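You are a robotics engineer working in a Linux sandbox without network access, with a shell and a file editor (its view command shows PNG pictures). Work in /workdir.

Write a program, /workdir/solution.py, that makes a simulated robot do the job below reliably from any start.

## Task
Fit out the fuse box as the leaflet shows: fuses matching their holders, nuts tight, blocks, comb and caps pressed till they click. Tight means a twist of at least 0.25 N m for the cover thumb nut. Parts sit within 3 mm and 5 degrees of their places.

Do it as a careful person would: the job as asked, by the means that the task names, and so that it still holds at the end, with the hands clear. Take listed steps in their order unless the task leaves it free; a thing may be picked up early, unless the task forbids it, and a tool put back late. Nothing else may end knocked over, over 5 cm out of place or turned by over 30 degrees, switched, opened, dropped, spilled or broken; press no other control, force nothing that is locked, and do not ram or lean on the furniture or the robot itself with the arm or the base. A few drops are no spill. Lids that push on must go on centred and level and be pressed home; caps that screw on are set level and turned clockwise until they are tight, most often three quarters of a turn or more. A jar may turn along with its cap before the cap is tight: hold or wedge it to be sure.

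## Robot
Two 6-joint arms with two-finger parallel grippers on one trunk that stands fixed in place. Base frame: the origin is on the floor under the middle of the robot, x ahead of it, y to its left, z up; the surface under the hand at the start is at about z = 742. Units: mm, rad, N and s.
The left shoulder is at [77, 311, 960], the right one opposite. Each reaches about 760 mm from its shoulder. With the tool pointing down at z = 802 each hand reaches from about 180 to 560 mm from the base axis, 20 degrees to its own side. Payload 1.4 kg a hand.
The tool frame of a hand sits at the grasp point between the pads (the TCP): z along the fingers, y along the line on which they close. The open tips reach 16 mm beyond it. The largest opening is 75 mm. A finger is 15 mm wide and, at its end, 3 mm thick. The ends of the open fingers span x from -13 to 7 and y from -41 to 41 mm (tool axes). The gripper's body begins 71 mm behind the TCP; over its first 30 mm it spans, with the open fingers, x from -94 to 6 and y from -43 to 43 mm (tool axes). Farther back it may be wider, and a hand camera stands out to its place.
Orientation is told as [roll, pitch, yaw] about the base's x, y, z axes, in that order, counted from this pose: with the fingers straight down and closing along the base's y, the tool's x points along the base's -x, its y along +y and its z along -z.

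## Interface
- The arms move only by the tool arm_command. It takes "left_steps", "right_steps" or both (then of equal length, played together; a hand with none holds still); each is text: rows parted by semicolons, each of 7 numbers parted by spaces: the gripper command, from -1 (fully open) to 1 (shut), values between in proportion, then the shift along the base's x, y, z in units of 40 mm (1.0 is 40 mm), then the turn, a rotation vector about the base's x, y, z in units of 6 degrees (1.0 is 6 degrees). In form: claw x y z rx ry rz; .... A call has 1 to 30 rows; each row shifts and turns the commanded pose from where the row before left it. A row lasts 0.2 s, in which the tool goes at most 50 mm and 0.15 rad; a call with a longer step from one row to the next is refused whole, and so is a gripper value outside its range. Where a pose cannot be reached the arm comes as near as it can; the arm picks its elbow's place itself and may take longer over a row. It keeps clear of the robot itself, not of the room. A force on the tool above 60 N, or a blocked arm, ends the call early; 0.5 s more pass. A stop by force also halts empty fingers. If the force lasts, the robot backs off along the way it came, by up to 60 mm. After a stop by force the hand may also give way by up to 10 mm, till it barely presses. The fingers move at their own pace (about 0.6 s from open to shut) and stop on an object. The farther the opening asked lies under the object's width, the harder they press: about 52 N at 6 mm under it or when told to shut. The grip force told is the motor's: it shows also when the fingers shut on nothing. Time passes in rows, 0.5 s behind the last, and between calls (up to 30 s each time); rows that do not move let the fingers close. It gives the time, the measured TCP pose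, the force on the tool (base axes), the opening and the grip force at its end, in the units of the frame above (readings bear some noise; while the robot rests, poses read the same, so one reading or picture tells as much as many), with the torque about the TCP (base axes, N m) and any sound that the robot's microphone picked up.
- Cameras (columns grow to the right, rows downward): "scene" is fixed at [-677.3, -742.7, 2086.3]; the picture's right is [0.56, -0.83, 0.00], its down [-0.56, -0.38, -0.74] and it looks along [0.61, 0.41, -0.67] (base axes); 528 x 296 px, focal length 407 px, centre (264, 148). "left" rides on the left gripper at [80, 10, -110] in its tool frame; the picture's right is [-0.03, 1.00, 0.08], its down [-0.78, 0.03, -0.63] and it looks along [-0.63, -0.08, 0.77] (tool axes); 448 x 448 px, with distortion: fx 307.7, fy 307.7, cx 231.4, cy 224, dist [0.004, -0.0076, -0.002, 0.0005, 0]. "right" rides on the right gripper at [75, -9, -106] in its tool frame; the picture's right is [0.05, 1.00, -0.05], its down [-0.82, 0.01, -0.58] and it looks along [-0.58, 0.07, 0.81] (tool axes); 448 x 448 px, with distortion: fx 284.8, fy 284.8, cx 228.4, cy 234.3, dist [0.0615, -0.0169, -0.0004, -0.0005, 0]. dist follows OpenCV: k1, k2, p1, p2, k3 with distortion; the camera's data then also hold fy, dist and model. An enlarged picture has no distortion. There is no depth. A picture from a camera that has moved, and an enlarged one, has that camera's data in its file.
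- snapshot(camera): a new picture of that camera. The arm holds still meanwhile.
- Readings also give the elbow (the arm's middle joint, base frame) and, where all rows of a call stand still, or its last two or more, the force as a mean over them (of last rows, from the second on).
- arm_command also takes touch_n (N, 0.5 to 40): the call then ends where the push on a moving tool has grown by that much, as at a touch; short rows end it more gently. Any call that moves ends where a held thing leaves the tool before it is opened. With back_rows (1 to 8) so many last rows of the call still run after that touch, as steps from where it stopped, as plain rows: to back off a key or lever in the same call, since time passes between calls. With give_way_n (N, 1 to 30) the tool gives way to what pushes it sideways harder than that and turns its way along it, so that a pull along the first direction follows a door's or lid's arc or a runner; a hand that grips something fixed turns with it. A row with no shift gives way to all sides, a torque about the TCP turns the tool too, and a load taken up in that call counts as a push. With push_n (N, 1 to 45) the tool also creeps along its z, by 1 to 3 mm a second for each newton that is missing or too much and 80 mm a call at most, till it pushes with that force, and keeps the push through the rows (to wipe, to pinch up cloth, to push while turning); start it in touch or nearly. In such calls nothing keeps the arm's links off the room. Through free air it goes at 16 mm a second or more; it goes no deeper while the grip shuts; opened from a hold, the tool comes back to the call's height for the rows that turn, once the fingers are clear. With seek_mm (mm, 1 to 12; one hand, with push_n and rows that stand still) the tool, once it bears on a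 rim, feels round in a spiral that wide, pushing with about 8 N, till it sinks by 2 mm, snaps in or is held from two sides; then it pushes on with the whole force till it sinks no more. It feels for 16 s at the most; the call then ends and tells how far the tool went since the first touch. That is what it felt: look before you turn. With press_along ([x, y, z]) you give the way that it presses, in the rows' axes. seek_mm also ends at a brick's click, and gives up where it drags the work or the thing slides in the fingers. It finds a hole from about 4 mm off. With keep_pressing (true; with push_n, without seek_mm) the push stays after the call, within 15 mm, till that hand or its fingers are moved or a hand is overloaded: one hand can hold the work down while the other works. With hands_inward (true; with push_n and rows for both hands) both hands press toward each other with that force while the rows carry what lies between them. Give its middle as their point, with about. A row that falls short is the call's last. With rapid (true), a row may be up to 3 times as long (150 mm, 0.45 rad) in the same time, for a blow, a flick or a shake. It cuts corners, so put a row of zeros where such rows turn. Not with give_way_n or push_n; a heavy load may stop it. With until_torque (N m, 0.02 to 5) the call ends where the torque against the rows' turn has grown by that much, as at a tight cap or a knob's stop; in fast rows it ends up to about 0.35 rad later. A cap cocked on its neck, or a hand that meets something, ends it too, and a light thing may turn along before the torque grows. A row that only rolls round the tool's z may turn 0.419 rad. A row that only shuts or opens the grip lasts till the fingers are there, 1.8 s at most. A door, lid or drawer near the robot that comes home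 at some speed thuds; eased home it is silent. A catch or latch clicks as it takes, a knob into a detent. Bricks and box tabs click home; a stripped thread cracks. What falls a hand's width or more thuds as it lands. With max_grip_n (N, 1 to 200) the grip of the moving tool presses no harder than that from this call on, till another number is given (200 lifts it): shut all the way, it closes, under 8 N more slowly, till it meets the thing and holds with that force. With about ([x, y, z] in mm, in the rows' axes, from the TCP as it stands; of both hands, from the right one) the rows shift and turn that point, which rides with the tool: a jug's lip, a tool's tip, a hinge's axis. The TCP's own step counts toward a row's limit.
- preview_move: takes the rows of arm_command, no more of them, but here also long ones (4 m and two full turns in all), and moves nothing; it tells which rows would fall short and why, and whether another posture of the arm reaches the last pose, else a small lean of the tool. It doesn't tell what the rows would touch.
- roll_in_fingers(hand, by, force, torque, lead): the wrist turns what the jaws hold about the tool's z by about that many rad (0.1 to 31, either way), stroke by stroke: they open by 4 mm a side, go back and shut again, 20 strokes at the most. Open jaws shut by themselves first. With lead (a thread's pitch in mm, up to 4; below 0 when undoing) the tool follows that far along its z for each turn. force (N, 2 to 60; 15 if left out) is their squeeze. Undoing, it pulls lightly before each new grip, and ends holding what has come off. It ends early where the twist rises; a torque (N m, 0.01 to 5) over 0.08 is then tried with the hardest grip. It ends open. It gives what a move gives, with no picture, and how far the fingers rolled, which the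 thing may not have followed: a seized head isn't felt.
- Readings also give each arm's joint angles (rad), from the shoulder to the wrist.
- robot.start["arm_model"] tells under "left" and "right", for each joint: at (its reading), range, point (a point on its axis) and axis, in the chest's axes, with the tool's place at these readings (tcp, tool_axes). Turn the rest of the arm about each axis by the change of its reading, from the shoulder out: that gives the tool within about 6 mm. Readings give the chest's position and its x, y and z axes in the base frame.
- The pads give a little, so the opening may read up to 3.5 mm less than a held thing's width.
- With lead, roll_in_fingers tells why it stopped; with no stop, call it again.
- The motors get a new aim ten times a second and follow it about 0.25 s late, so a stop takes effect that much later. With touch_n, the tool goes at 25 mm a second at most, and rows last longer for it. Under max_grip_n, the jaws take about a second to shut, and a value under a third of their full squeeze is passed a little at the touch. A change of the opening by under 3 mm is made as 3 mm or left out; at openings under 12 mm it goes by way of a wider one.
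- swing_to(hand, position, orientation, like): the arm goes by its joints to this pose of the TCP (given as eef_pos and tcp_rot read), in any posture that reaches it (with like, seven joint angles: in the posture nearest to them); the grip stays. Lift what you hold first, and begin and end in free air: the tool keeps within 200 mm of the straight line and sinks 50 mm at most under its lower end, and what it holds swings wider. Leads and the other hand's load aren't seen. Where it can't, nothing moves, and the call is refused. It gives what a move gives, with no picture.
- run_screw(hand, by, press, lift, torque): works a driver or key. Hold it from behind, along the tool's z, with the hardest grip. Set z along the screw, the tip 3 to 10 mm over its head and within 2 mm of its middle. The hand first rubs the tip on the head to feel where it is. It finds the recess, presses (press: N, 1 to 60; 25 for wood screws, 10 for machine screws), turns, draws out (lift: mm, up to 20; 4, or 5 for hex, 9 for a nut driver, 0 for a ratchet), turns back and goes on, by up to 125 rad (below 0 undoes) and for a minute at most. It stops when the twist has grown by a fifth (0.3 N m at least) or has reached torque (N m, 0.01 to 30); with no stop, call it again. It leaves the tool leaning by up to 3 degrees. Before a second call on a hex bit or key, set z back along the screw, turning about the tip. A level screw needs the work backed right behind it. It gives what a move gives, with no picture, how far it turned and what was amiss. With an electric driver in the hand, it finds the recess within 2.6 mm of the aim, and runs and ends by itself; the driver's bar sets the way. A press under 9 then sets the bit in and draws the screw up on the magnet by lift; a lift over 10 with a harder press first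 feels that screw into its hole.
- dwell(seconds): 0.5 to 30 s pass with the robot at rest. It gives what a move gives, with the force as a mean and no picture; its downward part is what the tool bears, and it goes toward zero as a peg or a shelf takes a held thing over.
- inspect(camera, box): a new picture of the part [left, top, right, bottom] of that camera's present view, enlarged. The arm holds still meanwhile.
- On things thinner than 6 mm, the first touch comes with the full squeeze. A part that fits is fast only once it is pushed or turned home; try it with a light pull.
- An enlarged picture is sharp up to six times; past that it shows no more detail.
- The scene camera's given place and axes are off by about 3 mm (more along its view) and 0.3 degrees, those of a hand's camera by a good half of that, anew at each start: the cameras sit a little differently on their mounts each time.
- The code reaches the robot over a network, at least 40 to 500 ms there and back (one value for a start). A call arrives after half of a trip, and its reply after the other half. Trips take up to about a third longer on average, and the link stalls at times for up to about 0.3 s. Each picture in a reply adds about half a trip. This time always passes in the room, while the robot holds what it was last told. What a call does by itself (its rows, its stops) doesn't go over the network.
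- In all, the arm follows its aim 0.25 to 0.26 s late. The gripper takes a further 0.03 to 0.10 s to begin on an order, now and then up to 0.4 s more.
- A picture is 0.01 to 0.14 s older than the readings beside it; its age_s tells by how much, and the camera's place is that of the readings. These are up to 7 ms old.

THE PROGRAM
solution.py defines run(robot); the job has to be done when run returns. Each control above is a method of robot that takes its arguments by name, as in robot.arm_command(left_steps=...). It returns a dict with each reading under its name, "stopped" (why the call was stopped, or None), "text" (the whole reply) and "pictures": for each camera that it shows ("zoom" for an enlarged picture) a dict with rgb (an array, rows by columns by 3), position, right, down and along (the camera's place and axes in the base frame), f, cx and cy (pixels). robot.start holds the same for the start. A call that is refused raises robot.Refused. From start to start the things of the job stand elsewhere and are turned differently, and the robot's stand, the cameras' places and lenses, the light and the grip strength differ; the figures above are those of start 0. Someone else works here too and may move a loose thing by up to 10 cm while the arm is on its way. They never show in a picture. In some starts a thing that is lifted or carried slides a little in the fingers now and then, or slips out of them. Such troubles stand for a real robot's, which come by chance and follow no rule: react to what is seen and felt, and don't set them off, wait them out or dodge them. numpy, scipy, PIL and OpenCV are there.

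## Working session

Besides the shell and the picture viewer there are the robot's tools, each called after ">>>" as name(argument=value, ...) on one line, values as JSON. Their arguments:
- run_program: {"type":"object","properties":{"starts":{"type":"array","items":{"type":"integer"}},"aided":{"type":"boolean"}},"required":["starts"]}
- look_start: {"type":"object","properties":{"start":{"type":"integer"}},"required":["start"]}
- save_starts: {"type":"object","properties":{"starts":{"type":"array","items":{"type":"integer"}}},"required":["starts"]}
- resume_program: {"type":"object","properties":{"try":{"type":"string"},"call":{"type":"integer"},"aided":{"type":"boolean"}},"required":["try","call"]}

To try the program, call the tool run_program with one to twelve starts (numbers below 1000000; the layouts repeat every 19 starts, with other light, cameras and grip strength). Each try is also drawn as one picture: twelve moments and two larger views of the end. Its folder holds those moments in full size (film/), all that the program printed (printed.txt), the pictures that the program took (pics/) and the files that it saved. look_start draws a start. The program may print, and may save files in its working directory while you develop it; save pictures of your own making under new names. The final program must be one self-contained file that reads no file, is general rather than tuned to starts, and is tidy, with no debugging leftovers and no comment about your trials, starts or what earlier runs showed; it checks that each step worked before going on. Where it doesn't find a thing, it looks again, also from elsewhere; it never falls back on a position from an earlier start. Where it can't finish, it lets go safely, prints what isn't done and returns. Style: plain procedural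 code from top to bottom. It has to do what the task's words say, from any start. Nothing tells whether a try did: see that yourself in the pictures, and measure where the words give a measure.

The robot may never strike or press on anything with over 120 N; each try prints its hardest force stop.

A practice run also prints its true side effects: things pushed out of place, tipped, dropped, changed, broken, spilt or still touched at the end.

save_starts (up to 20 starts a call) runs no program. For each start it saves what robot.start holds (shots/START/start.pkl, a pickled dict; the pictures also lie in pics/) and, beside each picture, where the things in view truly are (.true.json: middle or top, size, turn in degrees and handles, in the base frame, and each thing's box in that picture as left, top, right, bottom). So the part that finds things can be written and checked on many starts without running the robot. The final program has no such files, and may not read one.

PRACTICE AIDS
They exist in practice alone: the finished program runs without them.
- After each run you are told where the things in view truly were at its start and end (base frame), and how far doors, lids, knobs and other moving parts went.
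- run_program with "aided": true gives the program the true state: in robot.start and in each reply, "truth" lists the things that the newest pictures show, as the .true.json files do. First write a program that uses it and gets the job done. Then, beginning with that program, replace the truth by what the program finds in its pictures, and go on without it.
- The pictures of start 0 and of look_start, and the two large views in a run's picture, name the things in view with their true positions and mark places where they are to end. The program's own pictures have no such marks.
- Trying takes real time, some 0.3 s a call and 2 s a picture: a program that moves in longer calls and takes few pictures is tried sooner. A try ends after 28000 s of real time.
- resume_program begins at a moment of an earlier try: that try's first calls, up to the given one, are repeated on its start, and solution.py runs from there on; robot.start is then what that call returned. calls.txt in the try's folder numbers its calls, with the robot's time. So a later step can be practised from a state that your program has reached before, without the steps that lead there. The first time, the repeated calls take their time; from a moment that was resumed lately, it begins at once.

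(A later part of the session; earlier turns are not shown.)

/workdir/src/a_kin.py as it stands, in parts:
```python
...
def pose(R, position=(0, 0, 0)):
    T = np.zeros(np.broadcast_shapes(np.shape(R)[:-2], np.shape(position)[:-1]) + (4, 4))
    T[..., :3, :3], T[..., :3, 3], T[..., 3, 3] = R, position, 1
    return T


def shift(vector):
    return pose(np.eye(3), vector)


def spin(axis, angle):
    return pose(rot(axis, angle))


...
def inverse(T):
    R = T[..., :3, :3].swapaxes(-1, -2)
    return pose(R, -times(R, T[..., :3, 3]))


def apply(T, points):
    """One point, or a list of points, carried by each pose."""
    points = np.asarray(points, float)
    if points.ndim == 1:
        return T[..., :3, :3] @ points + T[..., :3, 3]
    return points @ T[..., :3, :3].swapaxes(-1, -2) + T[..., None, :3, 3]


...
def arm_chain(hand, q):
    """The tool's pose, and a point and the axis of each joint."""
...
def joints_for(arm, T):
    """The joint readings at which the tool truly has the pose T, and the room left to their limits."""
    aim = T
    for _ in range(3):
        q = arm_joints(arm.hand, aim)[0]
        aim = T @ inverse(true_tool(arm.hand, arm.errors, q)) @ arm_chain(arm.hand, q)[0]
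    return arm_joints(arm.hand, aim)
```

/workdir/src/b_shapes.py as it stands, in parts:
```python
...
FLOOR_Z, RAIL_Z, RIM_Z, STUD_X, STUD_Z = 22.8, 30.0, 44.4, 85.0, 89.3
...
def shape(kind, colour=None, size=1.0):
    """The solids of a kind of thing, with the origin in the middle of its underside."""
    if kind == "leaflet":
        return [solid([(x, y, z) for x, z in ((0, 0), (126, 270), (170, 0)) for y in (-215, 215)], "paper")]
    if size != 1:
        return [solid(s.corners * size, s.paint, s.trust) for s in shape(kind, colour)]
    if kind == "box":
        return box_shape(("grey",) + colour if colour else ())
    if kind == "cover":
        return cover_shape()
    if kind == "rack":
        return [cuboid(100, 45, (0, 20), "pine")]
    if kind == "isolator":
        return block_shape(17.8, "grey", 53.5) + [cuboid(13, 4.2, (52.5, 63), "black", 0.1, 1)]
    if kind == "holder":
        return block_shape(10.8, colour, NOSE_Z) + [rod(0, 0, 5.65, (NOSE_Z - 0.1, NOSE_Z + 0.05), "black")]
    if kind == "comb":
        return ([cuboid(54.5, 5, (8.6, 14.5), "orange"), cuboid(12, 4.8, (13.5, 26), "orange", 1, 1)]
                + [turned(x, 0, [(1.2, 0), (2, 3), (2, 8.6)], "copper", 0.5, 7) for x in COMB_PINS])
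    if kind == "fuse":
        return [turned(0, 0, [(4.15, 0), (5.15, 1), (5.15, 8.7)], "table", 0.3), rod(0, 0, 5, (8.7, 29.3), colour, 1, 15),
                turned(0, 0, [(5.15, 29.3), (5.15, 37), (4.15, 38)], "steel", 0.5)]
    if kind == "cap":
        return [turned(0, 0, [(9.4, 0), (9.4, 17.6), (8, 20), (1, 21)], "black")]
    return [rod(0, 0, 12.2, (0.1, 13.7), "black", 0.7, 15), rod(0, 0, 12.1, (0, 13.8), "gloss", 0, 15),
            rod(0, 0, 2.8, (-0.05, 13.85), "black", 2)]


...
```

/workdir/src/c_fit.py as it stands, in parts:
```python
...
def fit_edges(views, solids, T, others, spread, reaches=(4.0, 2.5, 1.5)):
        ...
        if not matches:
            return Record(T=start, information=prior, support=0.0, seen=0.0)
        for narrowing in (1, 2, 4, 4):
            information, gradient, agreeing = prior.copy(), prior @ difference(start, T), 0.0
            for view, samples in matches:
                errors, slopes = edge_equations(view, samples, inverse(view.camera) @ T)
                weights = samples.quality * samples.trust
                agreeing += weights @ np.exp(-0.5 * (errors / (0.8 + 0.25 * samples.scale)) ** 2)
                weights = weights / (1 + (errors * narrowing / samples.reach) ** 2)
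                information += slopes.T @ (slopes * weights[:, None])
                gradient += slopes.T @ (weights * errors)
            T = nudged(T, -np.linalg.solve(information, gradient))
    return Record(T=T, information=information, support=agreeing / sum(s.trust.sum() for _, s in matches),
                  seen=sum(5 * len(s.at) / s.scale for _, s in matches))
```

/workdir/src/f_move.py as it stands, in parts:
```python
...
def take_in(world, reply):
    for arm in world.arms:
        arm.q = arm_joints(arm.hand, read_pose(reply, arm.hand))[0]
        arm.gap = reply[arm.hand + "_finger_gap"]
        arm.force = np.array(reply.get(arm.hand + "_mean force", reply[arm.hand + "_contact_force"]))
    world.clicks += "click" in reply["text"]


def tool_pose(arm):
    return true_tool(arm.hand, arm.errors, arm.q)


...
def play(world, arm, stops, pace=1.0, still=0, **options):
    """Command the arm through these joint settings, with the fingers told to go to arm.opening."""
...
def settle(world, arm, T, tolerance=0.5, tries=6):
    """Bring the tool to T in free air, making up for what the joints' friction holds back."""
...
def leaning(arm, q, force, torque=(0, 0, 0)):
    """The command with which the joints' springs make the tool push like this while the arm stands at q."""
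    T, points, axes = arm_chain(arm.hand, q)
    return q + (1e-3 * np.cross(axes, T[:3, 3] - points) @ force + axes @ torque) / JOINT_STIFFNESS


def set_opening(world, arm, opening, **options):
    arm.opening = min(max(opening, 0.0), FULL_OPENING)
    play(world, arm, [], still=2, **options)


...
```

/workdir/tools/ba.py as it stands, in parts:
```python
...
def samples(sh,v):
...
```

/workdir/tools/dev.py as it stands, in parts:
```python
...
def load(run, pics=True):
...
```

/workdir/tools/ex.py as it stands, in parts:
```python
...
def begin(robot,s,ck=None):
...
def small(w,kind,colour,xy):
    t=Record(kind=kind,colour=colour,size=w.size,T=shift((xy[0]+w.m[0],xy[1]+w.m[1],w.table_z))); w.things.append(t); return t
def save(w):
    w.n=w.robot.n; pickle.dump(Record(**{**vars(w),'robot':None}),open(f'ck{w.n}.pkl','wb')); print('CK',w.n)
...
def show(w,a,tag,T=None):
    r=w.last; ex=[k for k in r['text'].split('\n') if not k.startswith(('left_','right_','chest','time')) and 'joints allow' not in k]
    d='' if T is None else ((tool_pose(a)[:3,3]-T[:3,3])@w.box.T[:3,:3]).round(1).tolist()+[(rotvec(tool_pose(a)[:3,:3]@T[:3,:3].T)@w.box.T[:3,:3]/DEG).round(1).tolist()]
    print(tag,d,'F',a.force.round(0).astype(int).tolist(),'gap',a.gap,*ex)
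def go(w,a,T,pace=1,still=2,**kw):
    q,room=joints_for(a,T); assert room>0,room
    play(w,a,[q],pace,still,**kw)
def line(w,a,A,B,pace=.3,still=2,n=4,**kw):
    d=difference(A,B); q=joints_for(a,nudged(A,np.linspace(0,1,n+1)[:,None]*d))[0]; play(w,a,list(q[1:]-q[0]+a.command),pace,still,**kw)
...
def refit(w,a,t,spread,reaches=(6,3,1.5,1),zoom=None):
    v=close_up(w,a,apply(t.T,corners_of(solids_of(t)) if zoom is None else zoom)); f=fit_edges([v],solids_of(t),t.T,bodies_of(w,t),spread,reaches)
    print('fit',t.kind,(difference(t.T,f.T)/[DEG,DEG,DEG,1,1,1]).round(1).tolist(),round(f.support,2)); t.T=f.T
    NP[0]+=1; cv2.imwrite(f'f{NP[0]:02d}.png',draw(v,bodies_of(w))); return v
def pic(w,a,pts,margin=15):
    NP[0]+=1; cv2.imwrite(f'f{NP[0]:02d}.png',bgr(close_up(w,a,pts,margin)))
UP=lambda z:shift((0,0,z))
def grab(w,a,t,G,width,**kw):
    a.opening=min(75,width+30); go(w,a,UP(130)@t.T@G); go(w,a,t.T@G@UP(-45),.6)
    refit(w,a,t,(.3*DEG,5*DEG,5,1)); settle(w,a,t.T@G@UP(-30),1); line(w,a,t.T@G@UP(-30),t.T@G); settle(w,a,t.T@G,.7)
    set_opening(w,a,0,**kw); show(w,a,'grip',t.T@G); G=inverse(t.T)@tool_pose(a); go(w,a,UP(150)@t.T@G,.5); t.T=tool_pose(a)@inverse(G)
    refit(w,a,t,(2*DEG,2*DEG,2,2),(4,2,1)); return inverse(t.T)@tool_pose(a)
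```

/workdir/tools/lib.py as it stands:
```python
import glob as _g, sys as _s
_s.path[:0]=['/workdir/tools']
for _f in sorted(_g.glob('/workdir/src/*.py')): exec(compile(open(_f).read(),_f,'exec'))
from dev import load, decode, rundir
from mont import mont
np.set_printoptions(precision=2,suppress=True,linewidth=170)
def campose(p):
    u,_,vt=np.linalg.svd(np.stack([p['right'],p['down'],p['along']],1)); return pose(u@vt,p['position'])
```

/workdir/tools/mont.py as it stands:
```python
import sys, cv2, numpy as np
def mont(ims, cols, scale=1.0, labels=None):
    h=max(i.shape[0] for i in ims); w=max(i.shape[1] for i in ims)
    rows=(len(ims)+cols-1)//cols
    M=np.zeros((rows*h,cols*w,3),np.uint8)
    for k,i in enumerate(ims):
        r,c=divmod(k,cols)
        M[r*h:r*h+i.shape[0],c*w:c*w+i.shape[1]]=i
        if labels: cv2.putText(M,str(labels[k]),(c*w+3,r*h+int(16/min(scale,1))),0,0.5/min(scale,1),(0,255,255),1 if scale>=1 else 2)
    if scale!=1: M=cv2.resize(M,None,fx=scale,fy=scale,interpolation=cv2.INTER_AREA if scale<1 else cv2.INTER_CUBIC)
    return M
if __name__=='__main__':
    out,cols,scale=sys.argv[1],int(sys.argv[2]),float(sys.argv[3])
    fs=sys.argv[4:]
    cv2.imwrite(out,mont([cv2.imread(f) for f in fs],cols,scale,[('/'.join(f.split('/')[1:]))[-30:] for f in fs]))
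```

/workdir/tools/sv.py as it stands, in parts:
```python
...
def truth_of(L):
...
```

>>> run_program(starts=[2], aided=true)

```text
start 2: the program ran to its end; ended at 82 s after 53 calls; force stops 0; side effects: none; picture: runs/011_start2/film.png
truly, at the start (base frame, mm): red cartridge fuse middle [444.0, 589.0, 754.0], turned -2.0 degrees; green cartridge fuse middle [418.0, 646.0, 754.0], turned -116.0 degrees; yellow cartridge fuse middle [289.0, 185.0, 754.0], turned 39.0 degrees; fuse box cover middle [530.0, -151.0, 758.0], turned -79.0 degrees; blue fuse holder middle [413.0, 466.0, 762.0], turned -77.0 degrees; red fuse holder middle [442.0, 316.0, 762.0], turned -53.0 degrees; fuse cap middle [644.0, 2.0, 746.0], turned -54.0 degrees; green fuse holder middle [576.0, 547.0, 746.0], turned -81.0 degrees; fuse cap middle [366.0, -207.0, 746.0], turned -3.0 degrees; yellow fuse holder middle [308.0, 539.0, 746.0], turned -58.0 degrees; fuse cap middle [497.0, -313.0, 746.0], turned 67.0 degrees; isolator block middle [283.0, 373.0, 753.0], turned 78.0 degrees; busbar comb middle [691.0, 450.0, 740.0], turned -3.0 degrees; cover thumb nut middle [376.0, -78.0, 742.0], turned 99.0 degrees; cover thumb nut middle [663.0, -104.0, 742.0], turned 52.0 degrees; fuse box base middle [511.0, 121.0, 780.0], turned -86.0 degrees
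truly, at the end (base frame, mm): red cartridge fuse middle [444.0, 589.0, 754.0], turned -2.0 degrees; green cartridge fuse middle [418.0, 646.0, 754.0], turned -116.0 degrees; fuse box cover middle [529.0, -156.0, 758.0], turned -79.0 degrees; blue fuse holder middle [413.0, 466.0, 762.0], turned -77.0 degrees; red fuse holder middle [510.0, 95.0, 788.0], turned -88.0 degrees; fuse cap middle [644.0, 2.0, 746.0], turned -54.0 degrees; green fuse holder middle [576.0, 547.0, 746.0], turned -81.0 degrees; fuse cap middle [366.0, -207.0, 746.0], turned -3.0 degrees; yellow fuse holder middle [308.0, 539.0, 746.0], turned -58.0 degrees; fuse cap middle [497.0, -313.0, 746.0], turned 67.0 degrees; isolator block middle [283.0, 373.0, 753.0], turned 78.0 degrees; busbar comb middle [691.0, 450.0, 740.0], turned -3.0 degrees; cover thumb nut middle [376.0, -78.0, 742.0], turned 99.0 degrees; cover thumb nut middle [663.0, -104.0, 742.0], turned 52.0 degrees; fuse box base middle [509.0, 101.0, 780.0], turned -88.0 degrees; fuse rack middle [564.0, 395.0, 745.0], turned -86.0 degrees
[[-0.94  0.    0.34  0.  ]
 [ 0.    1.    0.    0.  ]
 [-0.34  0.   -0.94 50.97]
 [ 0.    0.    0.    1.  ]]
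fit holder [-0.2, -0.7, 0.2, 0.3, 1.9, -0.6] 0.9
grip [-0.6, -1.2, -1.2, [-0.2, 0.2, 0.1]] F [1, 1, 1] gap 44.1
fit holder [0.2, -0.4, -0.0, 1.1, -0.4, 0.6] 0.65
fit box [-0.3, -0.3, -0.1, 0.1, -0.5, 0.4] 0.68
fit holder [-0.2, 0.3, -0.3, -0.2, -0.2, 0.1] 0.76
fit box [0.2, 0.0, -0.0, 0.5, 0.4, 0.4] 0.82
fit holder [0.0, 0.3, 0.1, 0.2, 0.1, -0.2] 0.72
CK 20
hover [-0.5, -0.7, 7.7, [-0.2, 0.3, -0.0]] F [-1, 0, -2] gap 44.1
z5 [0.0, 0.9, 7.8, [0.1, 0.1, -0.0]] F [0, 0, 0] gap 44.1
z1 [-0.8, 1.3, 6.7, [0.2, 0.3, 0.0]] F [1, -1, 1] gap 44.1
z-3 [-0.8, 1.4, 6.2, [0.2, 0.2, 0.0]] F [1, 0, 2] gap 44.1
F5 [-1.4, 0.7, 4.9, [0.2, 0.2, 0.1]] F [-1, 0, 4] gap 44.1
F10 [-2.0, 0.4, 3.3, [-0.0, 0.3, 0.1]] F [-3, 1, 8] gap 44.1
F15 [-1.5, 0.0, 2.4, [-0.2, 0.6, 0.0]] F [-1, 0, 12] gap 44.1
F20 [-2.3, -0.4, 1.1, [-0.3, 0.7, 0.1]] F [0, -1, 17] gap 44.1
F25 [-3.2, -2.3, -0.9, [-0.6, 0.7, -0.1]] F [0, 0, 22] gap 44.1
F30 [-3.0, -3.8, -4.0, [-1.0, 1.1, -0.1]] F [0, 0, 26] gap 44.1
F35 [-4.6, -6.1, -12.4, [-2.0, 1.5, -0.1]] F [-1, 1, 29] gap 44.1 heard: snap
F40 [-4.2, -6.6, -13.2, [-2.0, 1.3, -0.2]] F [3, 0, 35] gap 44.1
F(0, 8, 0) [-9.4, 1.2, -1.4, [-0.3, 1.1, 0.3]] F [-1, -5, 1] gap 44.1
F(0, -8, 0) [33.6, -8.3, 0.2, [-0.4, -4.6, -3.2]] F [-2, 1, -4] gap 44.1
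F(0, 0, 6) [14.2, -0.8, 1.1, [-0.2, -2.8, -1.5]] F [3, -2, -5] gap 44.1
F(0, 0, 0) [14.0, -1.3, -0.2, [-0.3, -2.7, -1.4]] F [0, -2, 0] gap 44.1
fit box [-0.1, -0.1, -1.6, -3.8, -2.2, -0.2] 0.6
fit holder [-5.1, -0.9, -3.3, 10.9, -4.1, -11.0] 0.21
CK 53
```

```bash
cd /workdir && python3 tools/mont.py v/a.png 5 0.8 runs/011_start2/f??.png
```

```text
(no output)
```

View /workdir/v/a.png

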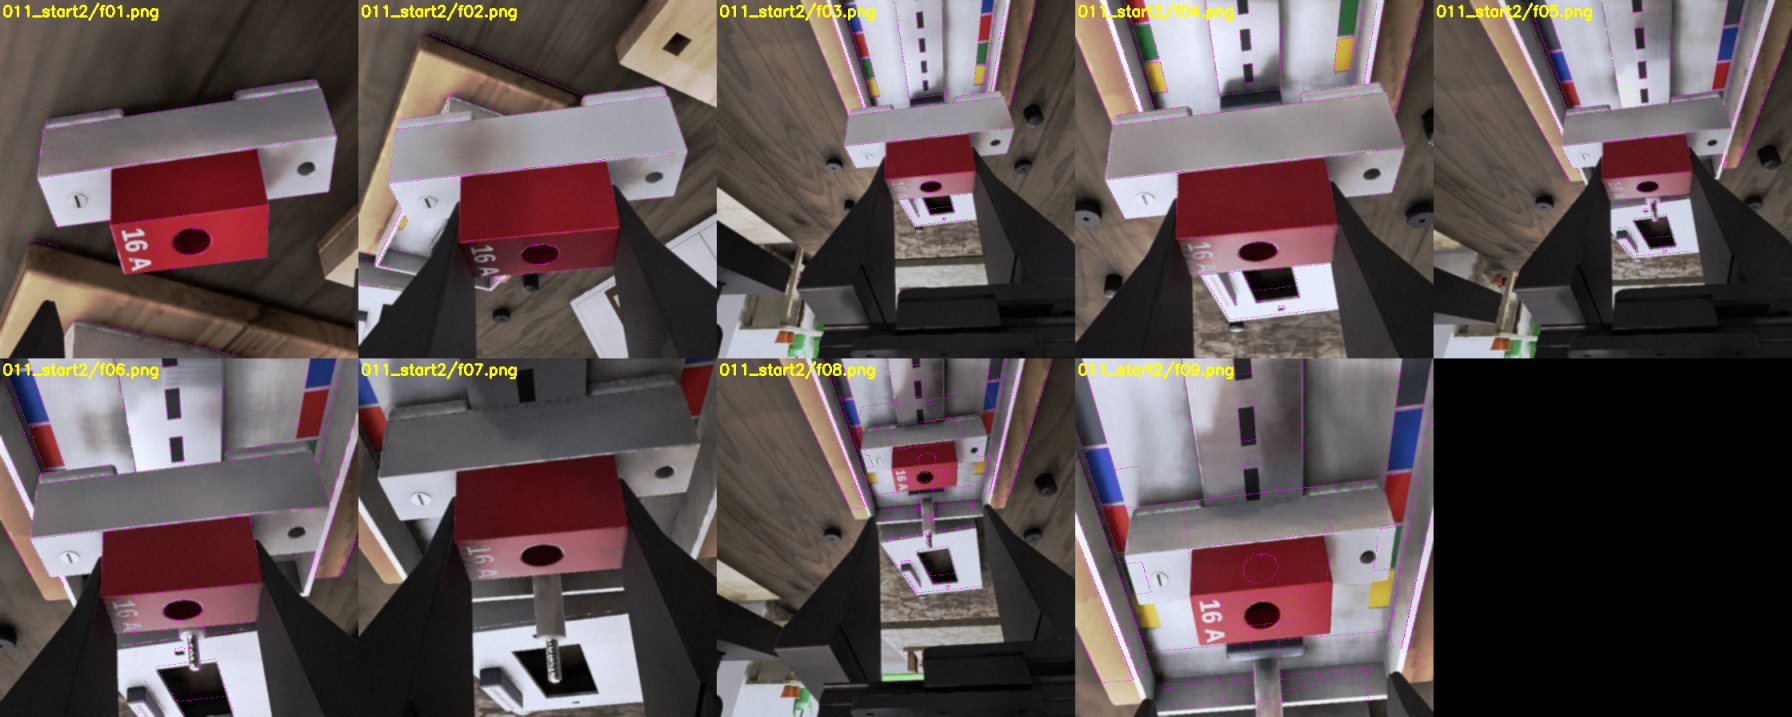

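```bash
cd /workdir && sed -i 's/world.clicks += "click" in reply\["text"\]/world.clicks += "click" in reply["text"] or "snap" in reply["text"]/' src/f_move.py
cat > solution.py <<'E'
import sys; sys.path[:0]=['/workdir/tools']
from ex import *
def trial(w,a,T,offs,top,depth,f=4):
    for o in offs:
        P=shift(w.box.T[:3,:3]@np.array(o,float))@T
        settle(w,a,UP(top+5)@P,1); line(w,a,UP(top+5)@P,UP(top+1)@P,n=1); settle(w,a,UP(top+2)@P,.4); show(w,a,'hover',T)
        line(w,a,UP(top+2)@P,UP(top-8)@P); show(w,a,' down',T)
        play(w,a,[leaning(a,a.command,(0,0,-f))],.1,3); show(w,a,' lean',T)
        if tool_pose(a)[2,3]-T[2,3]<top-depth: return
        go(w,a,UP(top+12)@P,.3)
def press(w,a,T,fs=(3,6,10,15,20,25,30,35,40)):
    w.clicks=0
    for f in fs:
        if f<16: q=a.q
        play(w,a,[leaning(a,q,(0,0,-f))],.2,3); show(w,a,f'F{f}',T)
        if w.clicks: break
    play(w,a,[a.q],.2,3); play(w,a,[a.q],.2,3); show(w,a,'relaxed',T); pic(w,a,[T[:3,3]],35)
def run(robot):
    w=begin(robot,2,'/workdir/runs/011_start2/ck53.pkl'); a,b=w.arms; s=w.size; h=w.things[4]
    w.box.T=w.box.T@shift((23,0,0)); refit(w,a,w.box,(1*DEG,2*DEG,4,3)); h.T=w.box.T@shift(np.array([7.05,0,24.2])*s); refit(w,a,h,(1*DEG,2*DEG,4,3))
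    G=pose(rot(EY,20*DEG)@TOOL_DOWN,(0,0,0)); G=pose(rot(EY,-20*DEG)@TOOL_DOWN)@UP(-11)
    t=small(w,'fuse','red',(444,589)); t.T=t.T@spin(EZ,.3); g=grab(w,a,t,UP(32*s)@G,10)
    go(w,a,UP(150)@h.T@g); go(w,a,UP(80)@h.T@g,.5); t.T=tool_pose(a)@inverse(g); refit(w,a,h,(1*DEG,1*DEG,2,2),(3,1.5,1)); refit(w,a,t,(2*DEG,.1*DEG,1,1),(2,1)); g=inverse(t.T)@tool_pose(a)
    T=UP(NOSE_Z*s)@h.T@g; save(w)
    trial(w,a,T,[(2.5,0,0),(0,1.7,0),(-1.2,0,0),(0,-.7,0),(0,0,0)],0,4); press(w,a,T,(3,3,3,4,6,10,15,20,25,30))
    set_opening(w,a,40); T=tool_pose(a); line(w,a,T,UP(50)@T); t.T=h.T@UP(28); pic(w,a,[t.T[:3,3]+(0,0,30)],30); go(w,a,UP(120)@T); save(w)
    t=small(w,'nut',None,(376,-78)); t.T=t.T@spin(EZ,-1.2); g=grab(w,a,t,UP(9*s)@G,24)
    st=lambda:w.box.T@shift(np.array([-85,0,STUD_Z])*s)
    go(w,a,UP(90)@st()@g); go(w,a,UP(25)@st()@g,.5); t.T=tool_pose(a)@inverse(g); refit(w,a,w.box,(1*DEG,1*DEG,2,2),(3,1.5,1)); refit(w,a,t,(2*DEG,.1*DEG,1,1),(2,1)); g=inverse(t.T)@tool_pose(a)
    T=st()@g; w.g=g; save(w)
    trial(w,a,T,[(2.5,0,0),(0,1.7,0),(-1.2,0,0),(0,-.7,0),(0,0,0)],0,4); press(w,a,T,(3,3,6,10)); save(w)
E
```

```text
(no output)
```

>>> resume_program(try="011_start2", call=53, aided=true)

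```text
start 2: the program crashed; ended at 108 s after 21 calls; force stops 0; side effects: fusebox fuse red is still touched; picture: runs/012_start2/film.png
truly, at the start (base frame, mm): red cartridge fuse middle [444.0, 589.0, 754.0], turned -2.0 degrees; green cartridge fuse middle [418.0, 646.0, 754.0], turned -116.0 degrees; yellow cartridge fuse middle [289.0, 185.0, 754.0], turned 39.0 degrees; fuse box cover middle [530.0, -151.0, 758.0], turned -79.0 degrees; blue fuse holder middle [413.0, 466.0, 762.0], turned -77.0 degrees; red fuse holder middle [442.0, 316.0, 762.0], turned -53.0 degrees; fuse cap middle [644.0, 2.0, 746.0], turned -54.0 degrees; green fuse holder middle [576.0, 547.0, 746.0], turned -81.0 degrees; fuse cap middle [366.0, -207.0, 746.0], turned -3.0 degrees; yellow fuse holder middle [308.0, 539.0, 746.0], turned -58.0 degrees; fuse cap middle [497.0, -313.0, 746.0], turned 67.0 degrees; isolator block middle [283.0, 373.0, 753.0], turned 78.0 degrees; busbar comb middle [691.0, 450.0, 740.0], turned -3.0 degrees; cover thumb nut middle [376.0, -78.0, 742.0], turned 99.0 degrees; cover thumb nut middle [663.0, -104.0, 742.0], turned 52.0 degrees; fuse box base middle [511.0, 121.0, 780.0], turned -86.0 degrees
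truly, at the end (base frame, mm): red cartridge fuse middle [442.0, 588.0, 900.0], turned -1.0 degrees; green cartridge fuse middle [418.0, 646.0, 754.0], turned -116.0 degrees; fuse box cover middle [529.0, -156.0, 758.0], turned -79.0 degrees; blue fuse holder middle [413.0, 466.0, 762.0], turned -77.0 degrees; red fuse holder middle [510.0, 95.0, 788.0], turned -88.0 degrees; fuse cap middle [644.0, 2.0, 746.0], turned -54.0 degrees; green fuse holder middle [576.0, 547.0, 746.0], turned -81.0 degrees; fuse cap middle [366.0, -207.0, 746.0], turned -3.0 degrees; yellow fuse holder middle [308.0, 539.0, 746.0], turned -58.0 degrees; fuse cap middle [497.0, -313.0, 746.0], turned 67.0 degrees; isolator block middle [283.0, 373.0, 753.0], turned 78.0 degrees; busbar comb middle [691.0, 450.0, 740.0], turned -3.0 degrees; cover thumb nut middle [376.0, -78.0, 742.0], turned 99.0 degrees; cover thumb nut middle [663.0, -104.0, 742.0], turned 52.0 degrees; fuse rack middle [564.0, 395.0, 745.0], turned -86.0 degrees
fit box [0.1, 0.1, -0.0, -0.8, 0.0, 0.0] 0.7
fit holder [-0.4, -3.6, 0.1, 0.7, 0.2, 0.6] 0.82
fit fuse [-0.1, 0.1, 5.5, 1.7, 2.0, -0.6] 0.56
grip [0.1, -0.3, -0.7, [-0.3, -0.1, -0.1]] F [0, 0, 0] gap 8.8
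fit fuse [-0.6, -2.0, 2.4, -0.3, -0.1, 1.8] 0.71
Traceback (most recent call last):
  File "solution.py", line 23, in run
    go(w,a,UP(150)@h.T@g); go(w,a,UP(80)@h.T@g,.5); t.T=tool_pose(a)@inverse(g); refit(w,a,h,(1*DEG,1*DEG,2,2),(3,1.5,1)); refit(w,a,t,(2*DEG,.1*DEG,1,1),(2,1)); g=inverse(t.T)@tool_pose(a)
    ~~^^^^^^^^^^^^^^^^^^^
  File "/workdir/tools/ex.py", line 25, in go
    q,room=joints_for(a,T); assert room>0,room
                                   ^^^^^^
AssertionError: -0.03434862986425924
```

```bash
cd /workdir && python3 - <<'E'
import sys; sys.path[:0]=['/workdir/tools']
from sv import *
print([a for a in truth_of(load(12,False)) if a['name']=='red fuse holder'])
s=open('solution.py').read()
s=s.replace("g=grab(w,a,t,UP(32*s)@G,10)","g=spin(EZ,1)@grab(w,a,t,UP(32*s)@G,10)")
open('solution.py','w').write(s)
E
```

```text
[{'name': 'red fuse holder', 'centre': [510.0, 95.0, 788.0], 'size': [22.0, 91.0, 55.0], 'yaw': -88.0, 'tilt': 3, 'foot_top_z': [760.0, 816.0]}]
```

>>> resume_program(try="011_start2", call=53, aided=true)

```text
start 2: the program ran to its end; ended at 233 s after 111 calls; force stops 0; side effects: fusebox nut is still touched; picture: runs/013_start2/film.png
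truly, at the start (base frame, mm): red cartridge fuse middle [444.0, 589.0, 754.0], turned -2.0 degrees; green cartridge fuse middle [418.0, 646.0, 754.0], turned -116.0 degrees; yellow cartridge fuse middle [289.0, 185.0, 754.0], turned 39.0 degrees; fuse box cover middle [530.0, -151.0, 758.0], turned -79.0 degrees; blue fuse holder middle [413.0, 466.0, 762.0], turned -77.0 degrees; red fuse holder middle [442.0, 316.0, 762.0], turned -53.0 degrees; fuse cap middle [644.0, 2.0, 746.0], turned -54.0 degrees; green fuse holder middle [576.0, 547.0, 746.0], turned -81.0 degrees; fuse cap middle [366.0, -207.0, 746.0], turned -3.0 degrees; yellow fuse holder middle [308.0, 539.0, 746.0], turned -58.0 degrees; fuse cap middle [497.0, -313.0, 746.0], turned 67.0 degrees; isolator block middle [283.0, 373.0, 753.0], turned 78.0 degrees; busbar comb middle [691.0, 450.0, 740.0], turned -3.0 degrees; cover thumb nut middle [376.0, -78.0, 742.0], turned 99.0 degrees; cover thumb nut middle [663.0, -104.0, 742.0], turned 52.0 degrees; fuse box base middle [511.0, 121.0, 780.0], turned -86.0 degrees
truly, at the end (base frame, mm): red cartridge fuse middle [509.0, 95.0, 810.0], turned -68.0 degrees; fuse box cover middle [529.0, -156.0, 758.0], turned -79.0 degrees; blue fuse holder middle [413.0, 466.0, 762.0], turned -77.0 degrees; red fuse holder middle [510.0, 94.0, 787.0], turned -88.0 degrees; fuse cap middle [644.0, 2.0, 746.0], turned -54.0 degrees; fuse cap middle [366.0, -207.0, 746.0], turned -3.0 degrees; fuse cap middle [497.0, -313.0, 746.0], turned 67.0 degrees; isolator block middle [283.0, 373.0, 753.0], turned 78.0 degrees; cover thumb nut middle [484.0, 215.0, 795.0], turned 83.0 degrees; cover thumb nut middle [663.0, -104.0, 742.0], turned 52.0 degrees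; fuse box base middle [509.0, 101.0, 780.0], turned -88.0 degrees; fuse rack middle [564.0, 395.0, 745.0], turned -86.0 degrees; fuse box leaflet middle [823.0, 174.0, 864.0], turned -91.0 degrees
fit box [0.1, 0.1, -0.0, -0.8, 0.0, 0.0] 0.7
fit holder [-0.3, -3.6, 0.0, 0.7, 0.2, 0.6] 0.82
fit fuse [-0.0, 0.4, 12.7, 2.0, 2.0, -0.8] 0.64
grip [-0.2, 0.2, 0.2, [-0.1, 0.1, -0.1]] F [0, 0, 0] gap 8.8
fit fuse [0.4, -2.8, 4.6, -0.9, 0.2, 2.3] 0.66
fit holder [0.5, 0.2, 0.0, 0.5, 1.1, -0.9] 0.77
fit fuse [-0.3, -0.1, 0.0, 0.6, 0.8, -1.0] 0.78
CK 74
hover [2.5, -0.7, 1.0, [-0.1, -0.0, -0.1]] F [2, -1, 0] gap 8.8
 down [3.2, 0.5, 0.4, [0.3, -0.2, -0.0]] F [3, -1, 6] gap 8.8
 lean [3.1, 0.3, -0.5, [0.6, -0.3, -0.1]] F [-3, 1, 6] gap 8.8
hover [-0.9, 0.5, 1.1, [-0.1, 0.0, 0.1]] F [2, -1, 0] gap 8.8
 down [-1.5, 0.6, -4.8, [0.2, 0.1, 0.2]] F [1, -1, 1] gap 8.8
 lean [-1.9, -0.6, -14.3, [-0.3, 0.4, -0.0]] F [-2, 1, 0] gap 8.8
F3 [-2.2, 0.0, -20.7, [-0.7, 0.6, -0.0]] F [-3, 1, 0] gap 8.8
F3 [-2.2, 0.2, -24.0, [-0.9, 0.6, 0.0]] F [0, 0, 1] gap 8.8
F3 [-2.3, 0.3, -24.1, [-0.7, 0.6, 0.1]] F [3, -1, 4] gap 8.8
F4 [-2.7, 0.3, -24.4, [-0.7, 0.6, 0.1]] F [3, -1, 6] gap 8.8
F6 [-2.9, 0.2, -24.7, [-0.8, 0.7, -0.0]] F [0, 0, 5] gap 8.8
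F10 [-2.6, -0.4, -25.6, [-1.0, 0.8, -0.0]] F [-1, 0, 9] gap 8.8
F15 [-2.4, -0.9, -26.5, [-1.3, 1.1, -0.2]] F [-1, 0, 13] gap 8.8
F20 [-2.2, -1.0, -27.8, [-1.5, 1.1, -0.1]] F [-1, 0, 18] gap 8.8
F25 [-4.0, -3.3, -30.4, [-1.8, 1.4, 0.0]] F [0, 0, 22] gap 8.8
F30 [-5.2, -4.7, -34.7, [-2.5, 1.6, -0.1]] F [1, -1, 27] gap 8.8
relaxed [-0.2, 0.4, -24.4, [-1.2, 0.6, -0.2]] F [1, 0, 0] gap 8.8
CK 122
fit nut [0.2, 0.4, -2.5, 3.6, 0.5, -0.3] 0.73
grip [-2.1, -1.6, -0.8, [-0.3, 0.5, -0.2]] F [0, 0, 0] gap 23.7
fit nut [-0.3, -6.9, -3.0, 17.3, -1.5, -9.6] 0.65
fit box [-0.0, -0.3, 0.0, 1.4, -0.3, 0.3] 0.74
fit nut [-0.2, -0.1, -0.0, 0.5, -0.0, -0.5] 0.75
CK 143
hover [3.0, 0.5, 2.7, [0.1, -0.0, -0.1]] F [1, 0, 0] gap 23.7
 down [2.4, 0.5, -5.5, [0.1, -0.0, 0.0]] F [0, 0, 1] gap 23.7
 lean [0.3, -5.3, -20.3, [-1.8, 0.4, -0.1]] F [-3, 0, 0] gap 23.7
F3 [-0.9, -9.6, -26.4, [-3.0, 0.6, -0.3]] F [-3, 0, 0] gap 23.7
F3 [-1.5, -11.5, -30.8, [-3.5, 0.8, -0.3]] F [0, 0, 0] gap 23.7
F6 [-3.9, -17.1, -41.6, [-5.3, 1.3, -0.3]] F [1, 0, 1] gap 23.7
F10 [-9.6, -20.9, -52.9, [-6.3, 2.6, -0.0]] F [-2, 2, 4] gap 23.7
relaxed [-11.9, -20.7, -51.6, [-6.4, 2.7, 0.1]] F [-2, 0, 0] gap 23.7
CK 164
```

```bash
cd /workdir && python3 tools/mont.py v/a.png 6 0.65 $(ls runs/013_start2/f??.png | tail -12); python3 - <<'E'
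import sys; sys.path[:0]=['/workdir/tools']
from sv import *
print([a for a in truth_of(load(13,False)) if a['name'].startswith('red') or 'leaf' in a['name']])
E
```

```text
[{'name': 'red cartridge fuse', 'centre': [509.0, 95.0, 810.0], 'size': [10.0, 10.0, 38.0], 'yaw': -68.0, 'tilt': 1, 'foot_top_z': [790.0, 829.0]}, {'name': 'red fuse holder', 'centre': [510.0, 94.0, 787.0], 'size': [22.0, 91.0, 55.0], 'yaw': -88.0, 'tilt': 1, 'foot_top_z': [760.0, 815.0]}, {'name': 'fuse box leaflet', 'centre': [823.0, 174.0, 864.0], 'size': [409.0, 187.0, 258.0], 'yaw': -91.0, 'tilt': 0, 'foot_top_z': [735.0, 993.0]}]
```

View /workdir/v/a.png

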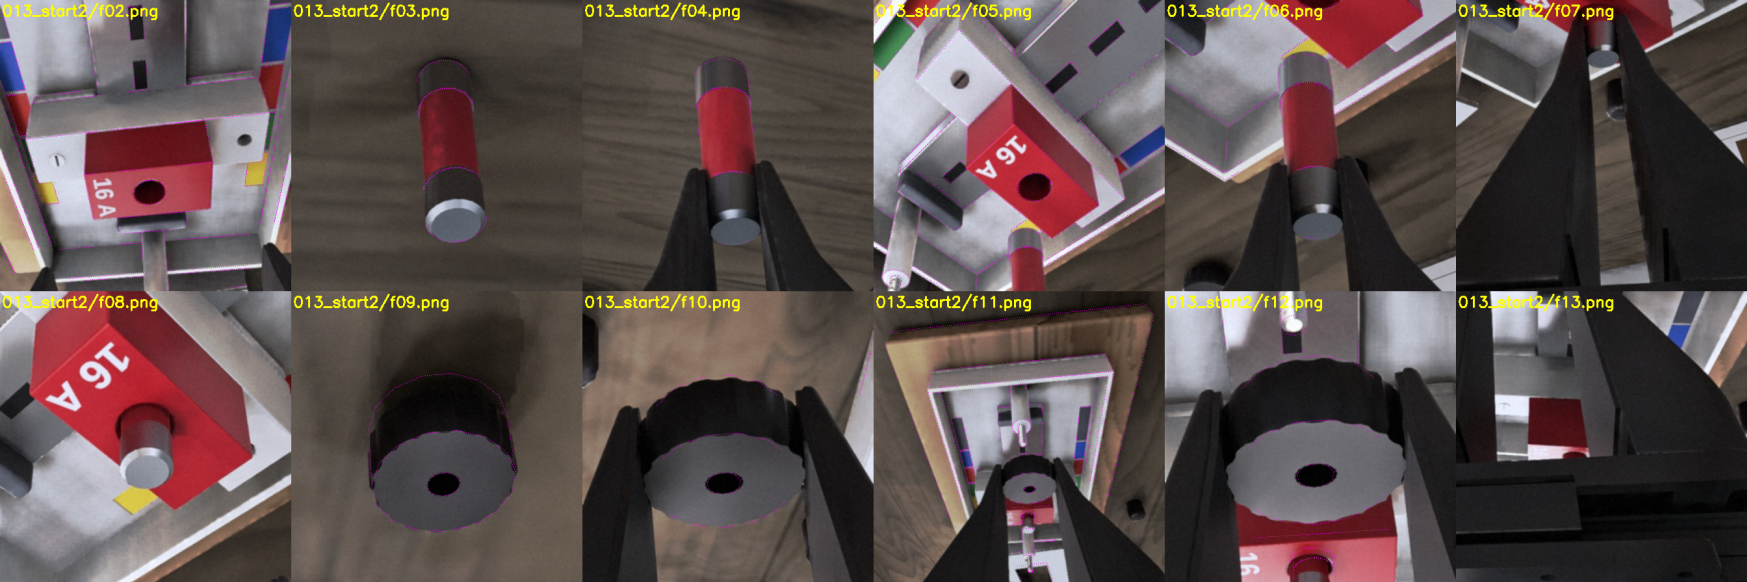

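```bash
cd /workdir
python3 - <<'E'
s=open('/workdir/src/b_shapes.py').read()
s=s.replace('(0.1, 13.7), "black"','(5.1, 13.7), "black"').replace('(0, 13.8), "gloss"','(5, 13.8), "gloss"')
open('/workdir/src/b_shapes.py','w').write(s)
s=open('/workdir/src/c_fit.py').read()
s=s.replace('''                weights = weights / (1 + (errors * narrowing / samples.reach) ** 2)
''','''                doubt = (0.5 + (0.15 * samples.scale) ** 2) * (1 + 0.6 * samples.scale)
                weights = weights / doubt / (1 + (errors * narrowing / samples.reach) ** 2)
''')
open('/workdir/src/c_fit.py','w').write(s)
s=open('/workdir/solution.py').read()
a=s.index('def trial'); b=s.index('def run')
open('/workdir/tools/ex.py','a').write(s[a:b]+'''
def sideview(w,b,c):
    home=tool_pose(b); w.nv=0
    for el in (5,-25):
        best=None
        for az in range(20,100,10):
            for roll in range(0,360,15):
                C=pose(rot(EZ,az*DEG)@rot(EY,(90+el)*DEG)@rot(EZ,roll*DEG),c)@UP(-260)@spin(EX,-.25); T=C@inverse(b.mount); q,room=joints_for(b,T)
                if room>.1 and T[2,3]>870 and arm_chain(b.hand,q)[1][3:,2].min()>870 and (best is None or T[2,3]>best[2,3]): best=T
        if best is not None: go(w,b,best,.8); pic(w,b,[c],25)
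    go(w,b,home)
''')
E
cat > solution.py <<'E'
import sys; sys.path[:0]=['/workdir/tools']
from ex import *
def run(robot):
    w=begin(robot,2,'/workdir/runs/013_start2/ck122.pkl'); a,b=w.arms; s=w.size; h=w.things[4]
    G=pose(rot(EY,-20*DEG)@TOOL_DOWN)@UP(-11); f=w.things[-1]; f.T=h.T@UP(29.8*s)
    t=small(w,'nut',None,(376,-78)); t.T=t.T@spin(EZ,-1.2); g=grab(w,a,t,UP(10*s)@G,24)
    st=lambda:w.box.T@shift(np.array([-85,0,STUD_Z])*s)@spin(EZ,1.3)
    go(w,a,UP(100)@t.T@g); sideview(w,b,apply(tool_pose(a)@inverse(g),(0,0,7)))
    go(w,a,UP(90)@st()@g); go(w,a,UP(25)@st()@g,.5); t.T=tool_pose(a)@inverse(g); refit(w,a,w.box,(1*DEG,1*DEG,2,2),(3,1.5,1)); refit(w,a,t,(2*DEG,.1*DEG,1,1),(2,1)); g=inverse(t.T)@tool_pose(a)
    T=st()@g; w.g=g; w.st=st(); save(w)
    for o in [(0,0,0),(1,0,0),(-1,0,0),(0,1,0),(0,-1,0)]:
        P=shift(o)@T; settle(w,a,UP(5)@P,1); line(w,a,UP(5)@P,UP(2)@P,n=1); settle(w,a,UP(2)@P,.4); show(w,a,'hover',T); pic(w,a,[st()[:3,3]],25)
        line(w,a,UP(2)@P,UP(-10)@P); show(w,a,' down',T); pic(w,a,[st()[:3,3]],25); save(w)
        if tool_pose(a)[2,3]-T[2,3]<-2: break
        go(w,a,UP(12)@P,.3)
E
```

```text
(no output)
```

>>> resume_program(try="013_start2", call=122, aided=true)

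```text
start 2: the program crashed; ended at 199 s after 16 calls; force stops 0; side effects: fusebox nut is still touched; picture: runs/014_start2/film.png
truly, at the start (base frame, mm): red cartridge fuse middle [444.0, 589.0, 754.0], turned -2.0 degrees; green cartridge fuse middle [418.0, 646.0, 754.0], turned -116.0 degrees; yellow cartridge fuse middle [289.0, 185.0, 754.0], turned 39.0 degrees; fuse box cover middle [530.0, -151.0, 758.0], turned -79.0 degrees; blue fuse holder middle [413.0, 466.0, 762.0], turned -77.0 degrees; red fuse holder middle [442.0, 316.0, 762.0], turned -53.0 degrees; fuse cap middle [644.0, 2.0, 746.0], turned -54.0 degrees; green fuse holder middle [576.0, 547.0, 746.0], turned -81.0 degrees; fuse cap middle [366.0, -207.0, 746.0], turned -3.0 degrees; yellow fuse holder middle [308.0, 539.0, 746.0], turned -58.0 degrees; fuse cap middle [497.0, -313.0, 746.0], turned 67.0 degrees; isolator block middle [283.0, 373.0, 753.0], turned 78.0 degrees; busbar comb middle [691.0, 450.0, 740.0], turned -3.0 degrees; cover thumb nut middle [376.0, -78.0, 742.0], turned 99.0 degrees; cover thumb nut middle [663.0, -104.0, 742.0], turned 52.0 degrees; fuse box base middle [511.0, 121.0, 780.0], turned -86.0 degrees
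truly, at the end (base frame, mm): fuse box cover middle [529.0, -156.0, 758.0], turned -79.0 degrees; blue fuse holder middle [413.0, 466.0, 762.0], turned -77.0 degrees; red fuse holder middle [510.0, 94.0, 787.0], turned -88.0 degrees; fuse cap middle [644.0, 2.0, 746.0], turned -54.0 degrees; green fuse holder middle [576.0, 547.0, 746.0], turned -81.0 degrees; fuse cap middle [366.0, -207.0, 746.0], turned -3.0 degrees; yellow fuse holder middle [308.0, 539.0, 746.0], turned -58.0 degrees; fuse cap middle [497.0, -313.0, 746.0], turned 67.0 degrees; isolator block middle [283.0, 373.0, 753.0], turned 78.0 degrees; busbar comb middle [691.0, 450.0, 740.0], turned -3.0 degrees; cover thumb nut middle [378.0, -77.0, 887.0], turned 98.0 degrees; cover thumb nut middle [663.0, -104.0, 742.0], turned 52.0 degrees; fuse box base middle [509.0, 101.0, 780.0], turned -88.0 degrees
fit nut [-0.0, 0.2, -0.8, 2.7, 0.6, 0.2] 0.72
grip [-0.3, 0.4, -0.3, [-0.0, 0.2, 0.1]] F [-1, 2, 0] gap 23.5
fit nut [-0.0, 1.5, -0.2, -3.8, 0.5, 3.9] 0.73
Traceback (most recent call last):
  File "solution.py", line 8, in run
    go(w,a,UP(100)@t.T@g); sideview(w,b,apply(tool_pose(a)@inverse(g),(0,0,7)))
    ~~^^^^^^^^^^^^^^^^^^^
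  File "/workdir/tools/ex.py", line 25, in go
    q,room=joints_for(a,T); assert room>0,room
                                   ^^^^^^
AssertionError: -0.06774710250990212
```

```bash
cd /workdir && sed -i 's/go(w,a,UP(100)@t.T@g); //; s/go(w,a,UP(90)@st()@g); go/go(w,a,UP(60)@st()@g); go/' solution.py
```

```text
(no output)
```

>>> resume_program(try="013_start2", call=122, aided=true)

```text
start 2: the program ran to its end; ended at 279 s after 82 calls; force stops 0; side effects: fusebox nut is still touched; picture: runs/015_start2/film.png
truly, at the start (base frame, mm): red cartridge fuse middle [444.0, 589.0, 754.0], turned -2.0 degrees; green cartridge fuse middle [418.0, 646.0, 754.0], turned -116.0 degrees; yellow cartridge fuse middle [289.0, 185.0, 754.0], turned 39.0 degrees; fuse box cover middle [530.0, -151.0, 758.0], turned -79.0 degrees; blue fuse holder middle [413.0, 466.0, 762.0], turned -77.0 degrees; red fuse holder middle [442.0, 316.0, 762.0], turned -53.0 degrees; fuse cap middle [644.0, 2.0, 746.0], turned -54.0 degrees; green fuse holder middle [576.0, 547.0, 746.0], turned -81.0 degrees; fuse cap middle [366.0, -207.0, 746.0], turned -3.0 degrees; yellow fuse holder middle [308.0, 539.0, 746.0], turned -58.0 degrees; fuse cap middle [497.0, -313.0, 746.0], turned 67.0 degrees; isolator block middle [283.0, 373.0, 753.0], turned 78.0 degrees; busbar comb middle [691.0, 450.0, 740.0], turned -3.0 degrees; cover thumb nut middle [376.0, -78.0, 742.0], turned 99.0 degrees; cover thumb nut middle [663.0, -104.0, 742.0], turned 52.0 degrees; fuse box base middle [511.0, 121.0, 780.0], turned -86.0 degrees
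truly, at the end (base frame, mm): red cartridge fuse middle [509.0, 95.0, 810.0], turned -68.0 degrees; fuse box cover middle [529.0, -156.0, 758.0], turned -79.0 degrees; blue fuse holder middle [413.0, 466.0, 762.0], turned -77.0 degrees; red fuse holder middle [510.0, 94.0, 787.0], turned -88.0 degrees; fuse cap middle [644.0, 2.0, 746.0], turned -54.0 degrees; fuse cap middle [366.0, -207.0, 746.0], turned -3.0 degrees; yellow fuse holder middle [308.0, 539.0, 746.0], turned -58.0 degrees; fuse cap middle [497.0, -313.0, 746.0], turned 67.0 degrees; isolator block middle [283.0, 373.0, 753.0], turned 78.0 degrees; cover thumb nut middle [507.0, 187.0, 837.0], turned 153.0 degrees; cover thumb nut middle [663.0, -104.0, 742.0], turned 52.0 degrees; fuse box base middle [509.0, 101.0, 780.0], turned -88.0 degrees; fuse rack middle [564.0, 395.0, 745.0], turned -86.0 degrees; fuse box leaflet middle [823.0, 174.0, 864.0], turned -91.0 degrees
fit nut [-0.0, 0.2, -0.8, 2.7, 0.6, 0.2] 0.72
grip [0.3, 0.0, -0.3, [-0.2, -0.1, -0.0]] F [-1, 1, 0] gap 23.5
fit nut [0.4, 1.7, -0.1, -3.6, 0.1, 4.3] 0.72
fit box [0.3, 0.0, 0.1, -0.2, 0.9, 0.0] 0.81
fit nut [-1.1, -0.8, -0.0, -0.8, -0.2, 0.5] 0.73
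CK 141
hover [0.4, 0.5, 2.4, [0.1, 0.1, -0.0]] F [1, -1, 2] gap 23.5
 down [0.3, 0.8, 1.7, [0.4, 0.0, -0.0]] F [1, -1, 9] gap 23.5
CK 153
hover [0.3, 1.0, 2.2, [0.0, 0.0, -0.2]] F [-1, 0, 2] gap 23.5
 down [-0.5, 1.7, 1.5, [0.3, -0.2, -0.1]] F [0, 0, 8] gap 23.5
CK 169
hover [0.2, 0.0, 2.7, [0.1, 0.1, -0.0]] F [3, 0, 2] gap 23.5
 down [1.0, 0.4, 2.0, [0.3, 0.0, -0.0]] F [2, 0, 8] gap 23.5
CK 182
hover [-0.9, 0.3, 2.2, [0.2, -0.1, -0.1]] F [-2, 0, 1] gap 23.5
 down [-0.5, 0.3, 1.6, [0.3, -0.1, -0.2]] F [1, 0, 8] gap 23.5
CK 192
hover [1.1, 0.0, 2.2, [0.1, 0.2, -0.0]] F [2, -1, 3] gap 23.5
 down [0.9, 0.1, 1.8, [0.3, 0.2, 0.1]] F [2, -1, 8] gap 23.5
CK 203
```

```bash
cd /workdir && python3 tools/mont.py v/a.png 4 1 $(ls runs/015_start2/f??.png | head -8)
```

```text
(no output)
```

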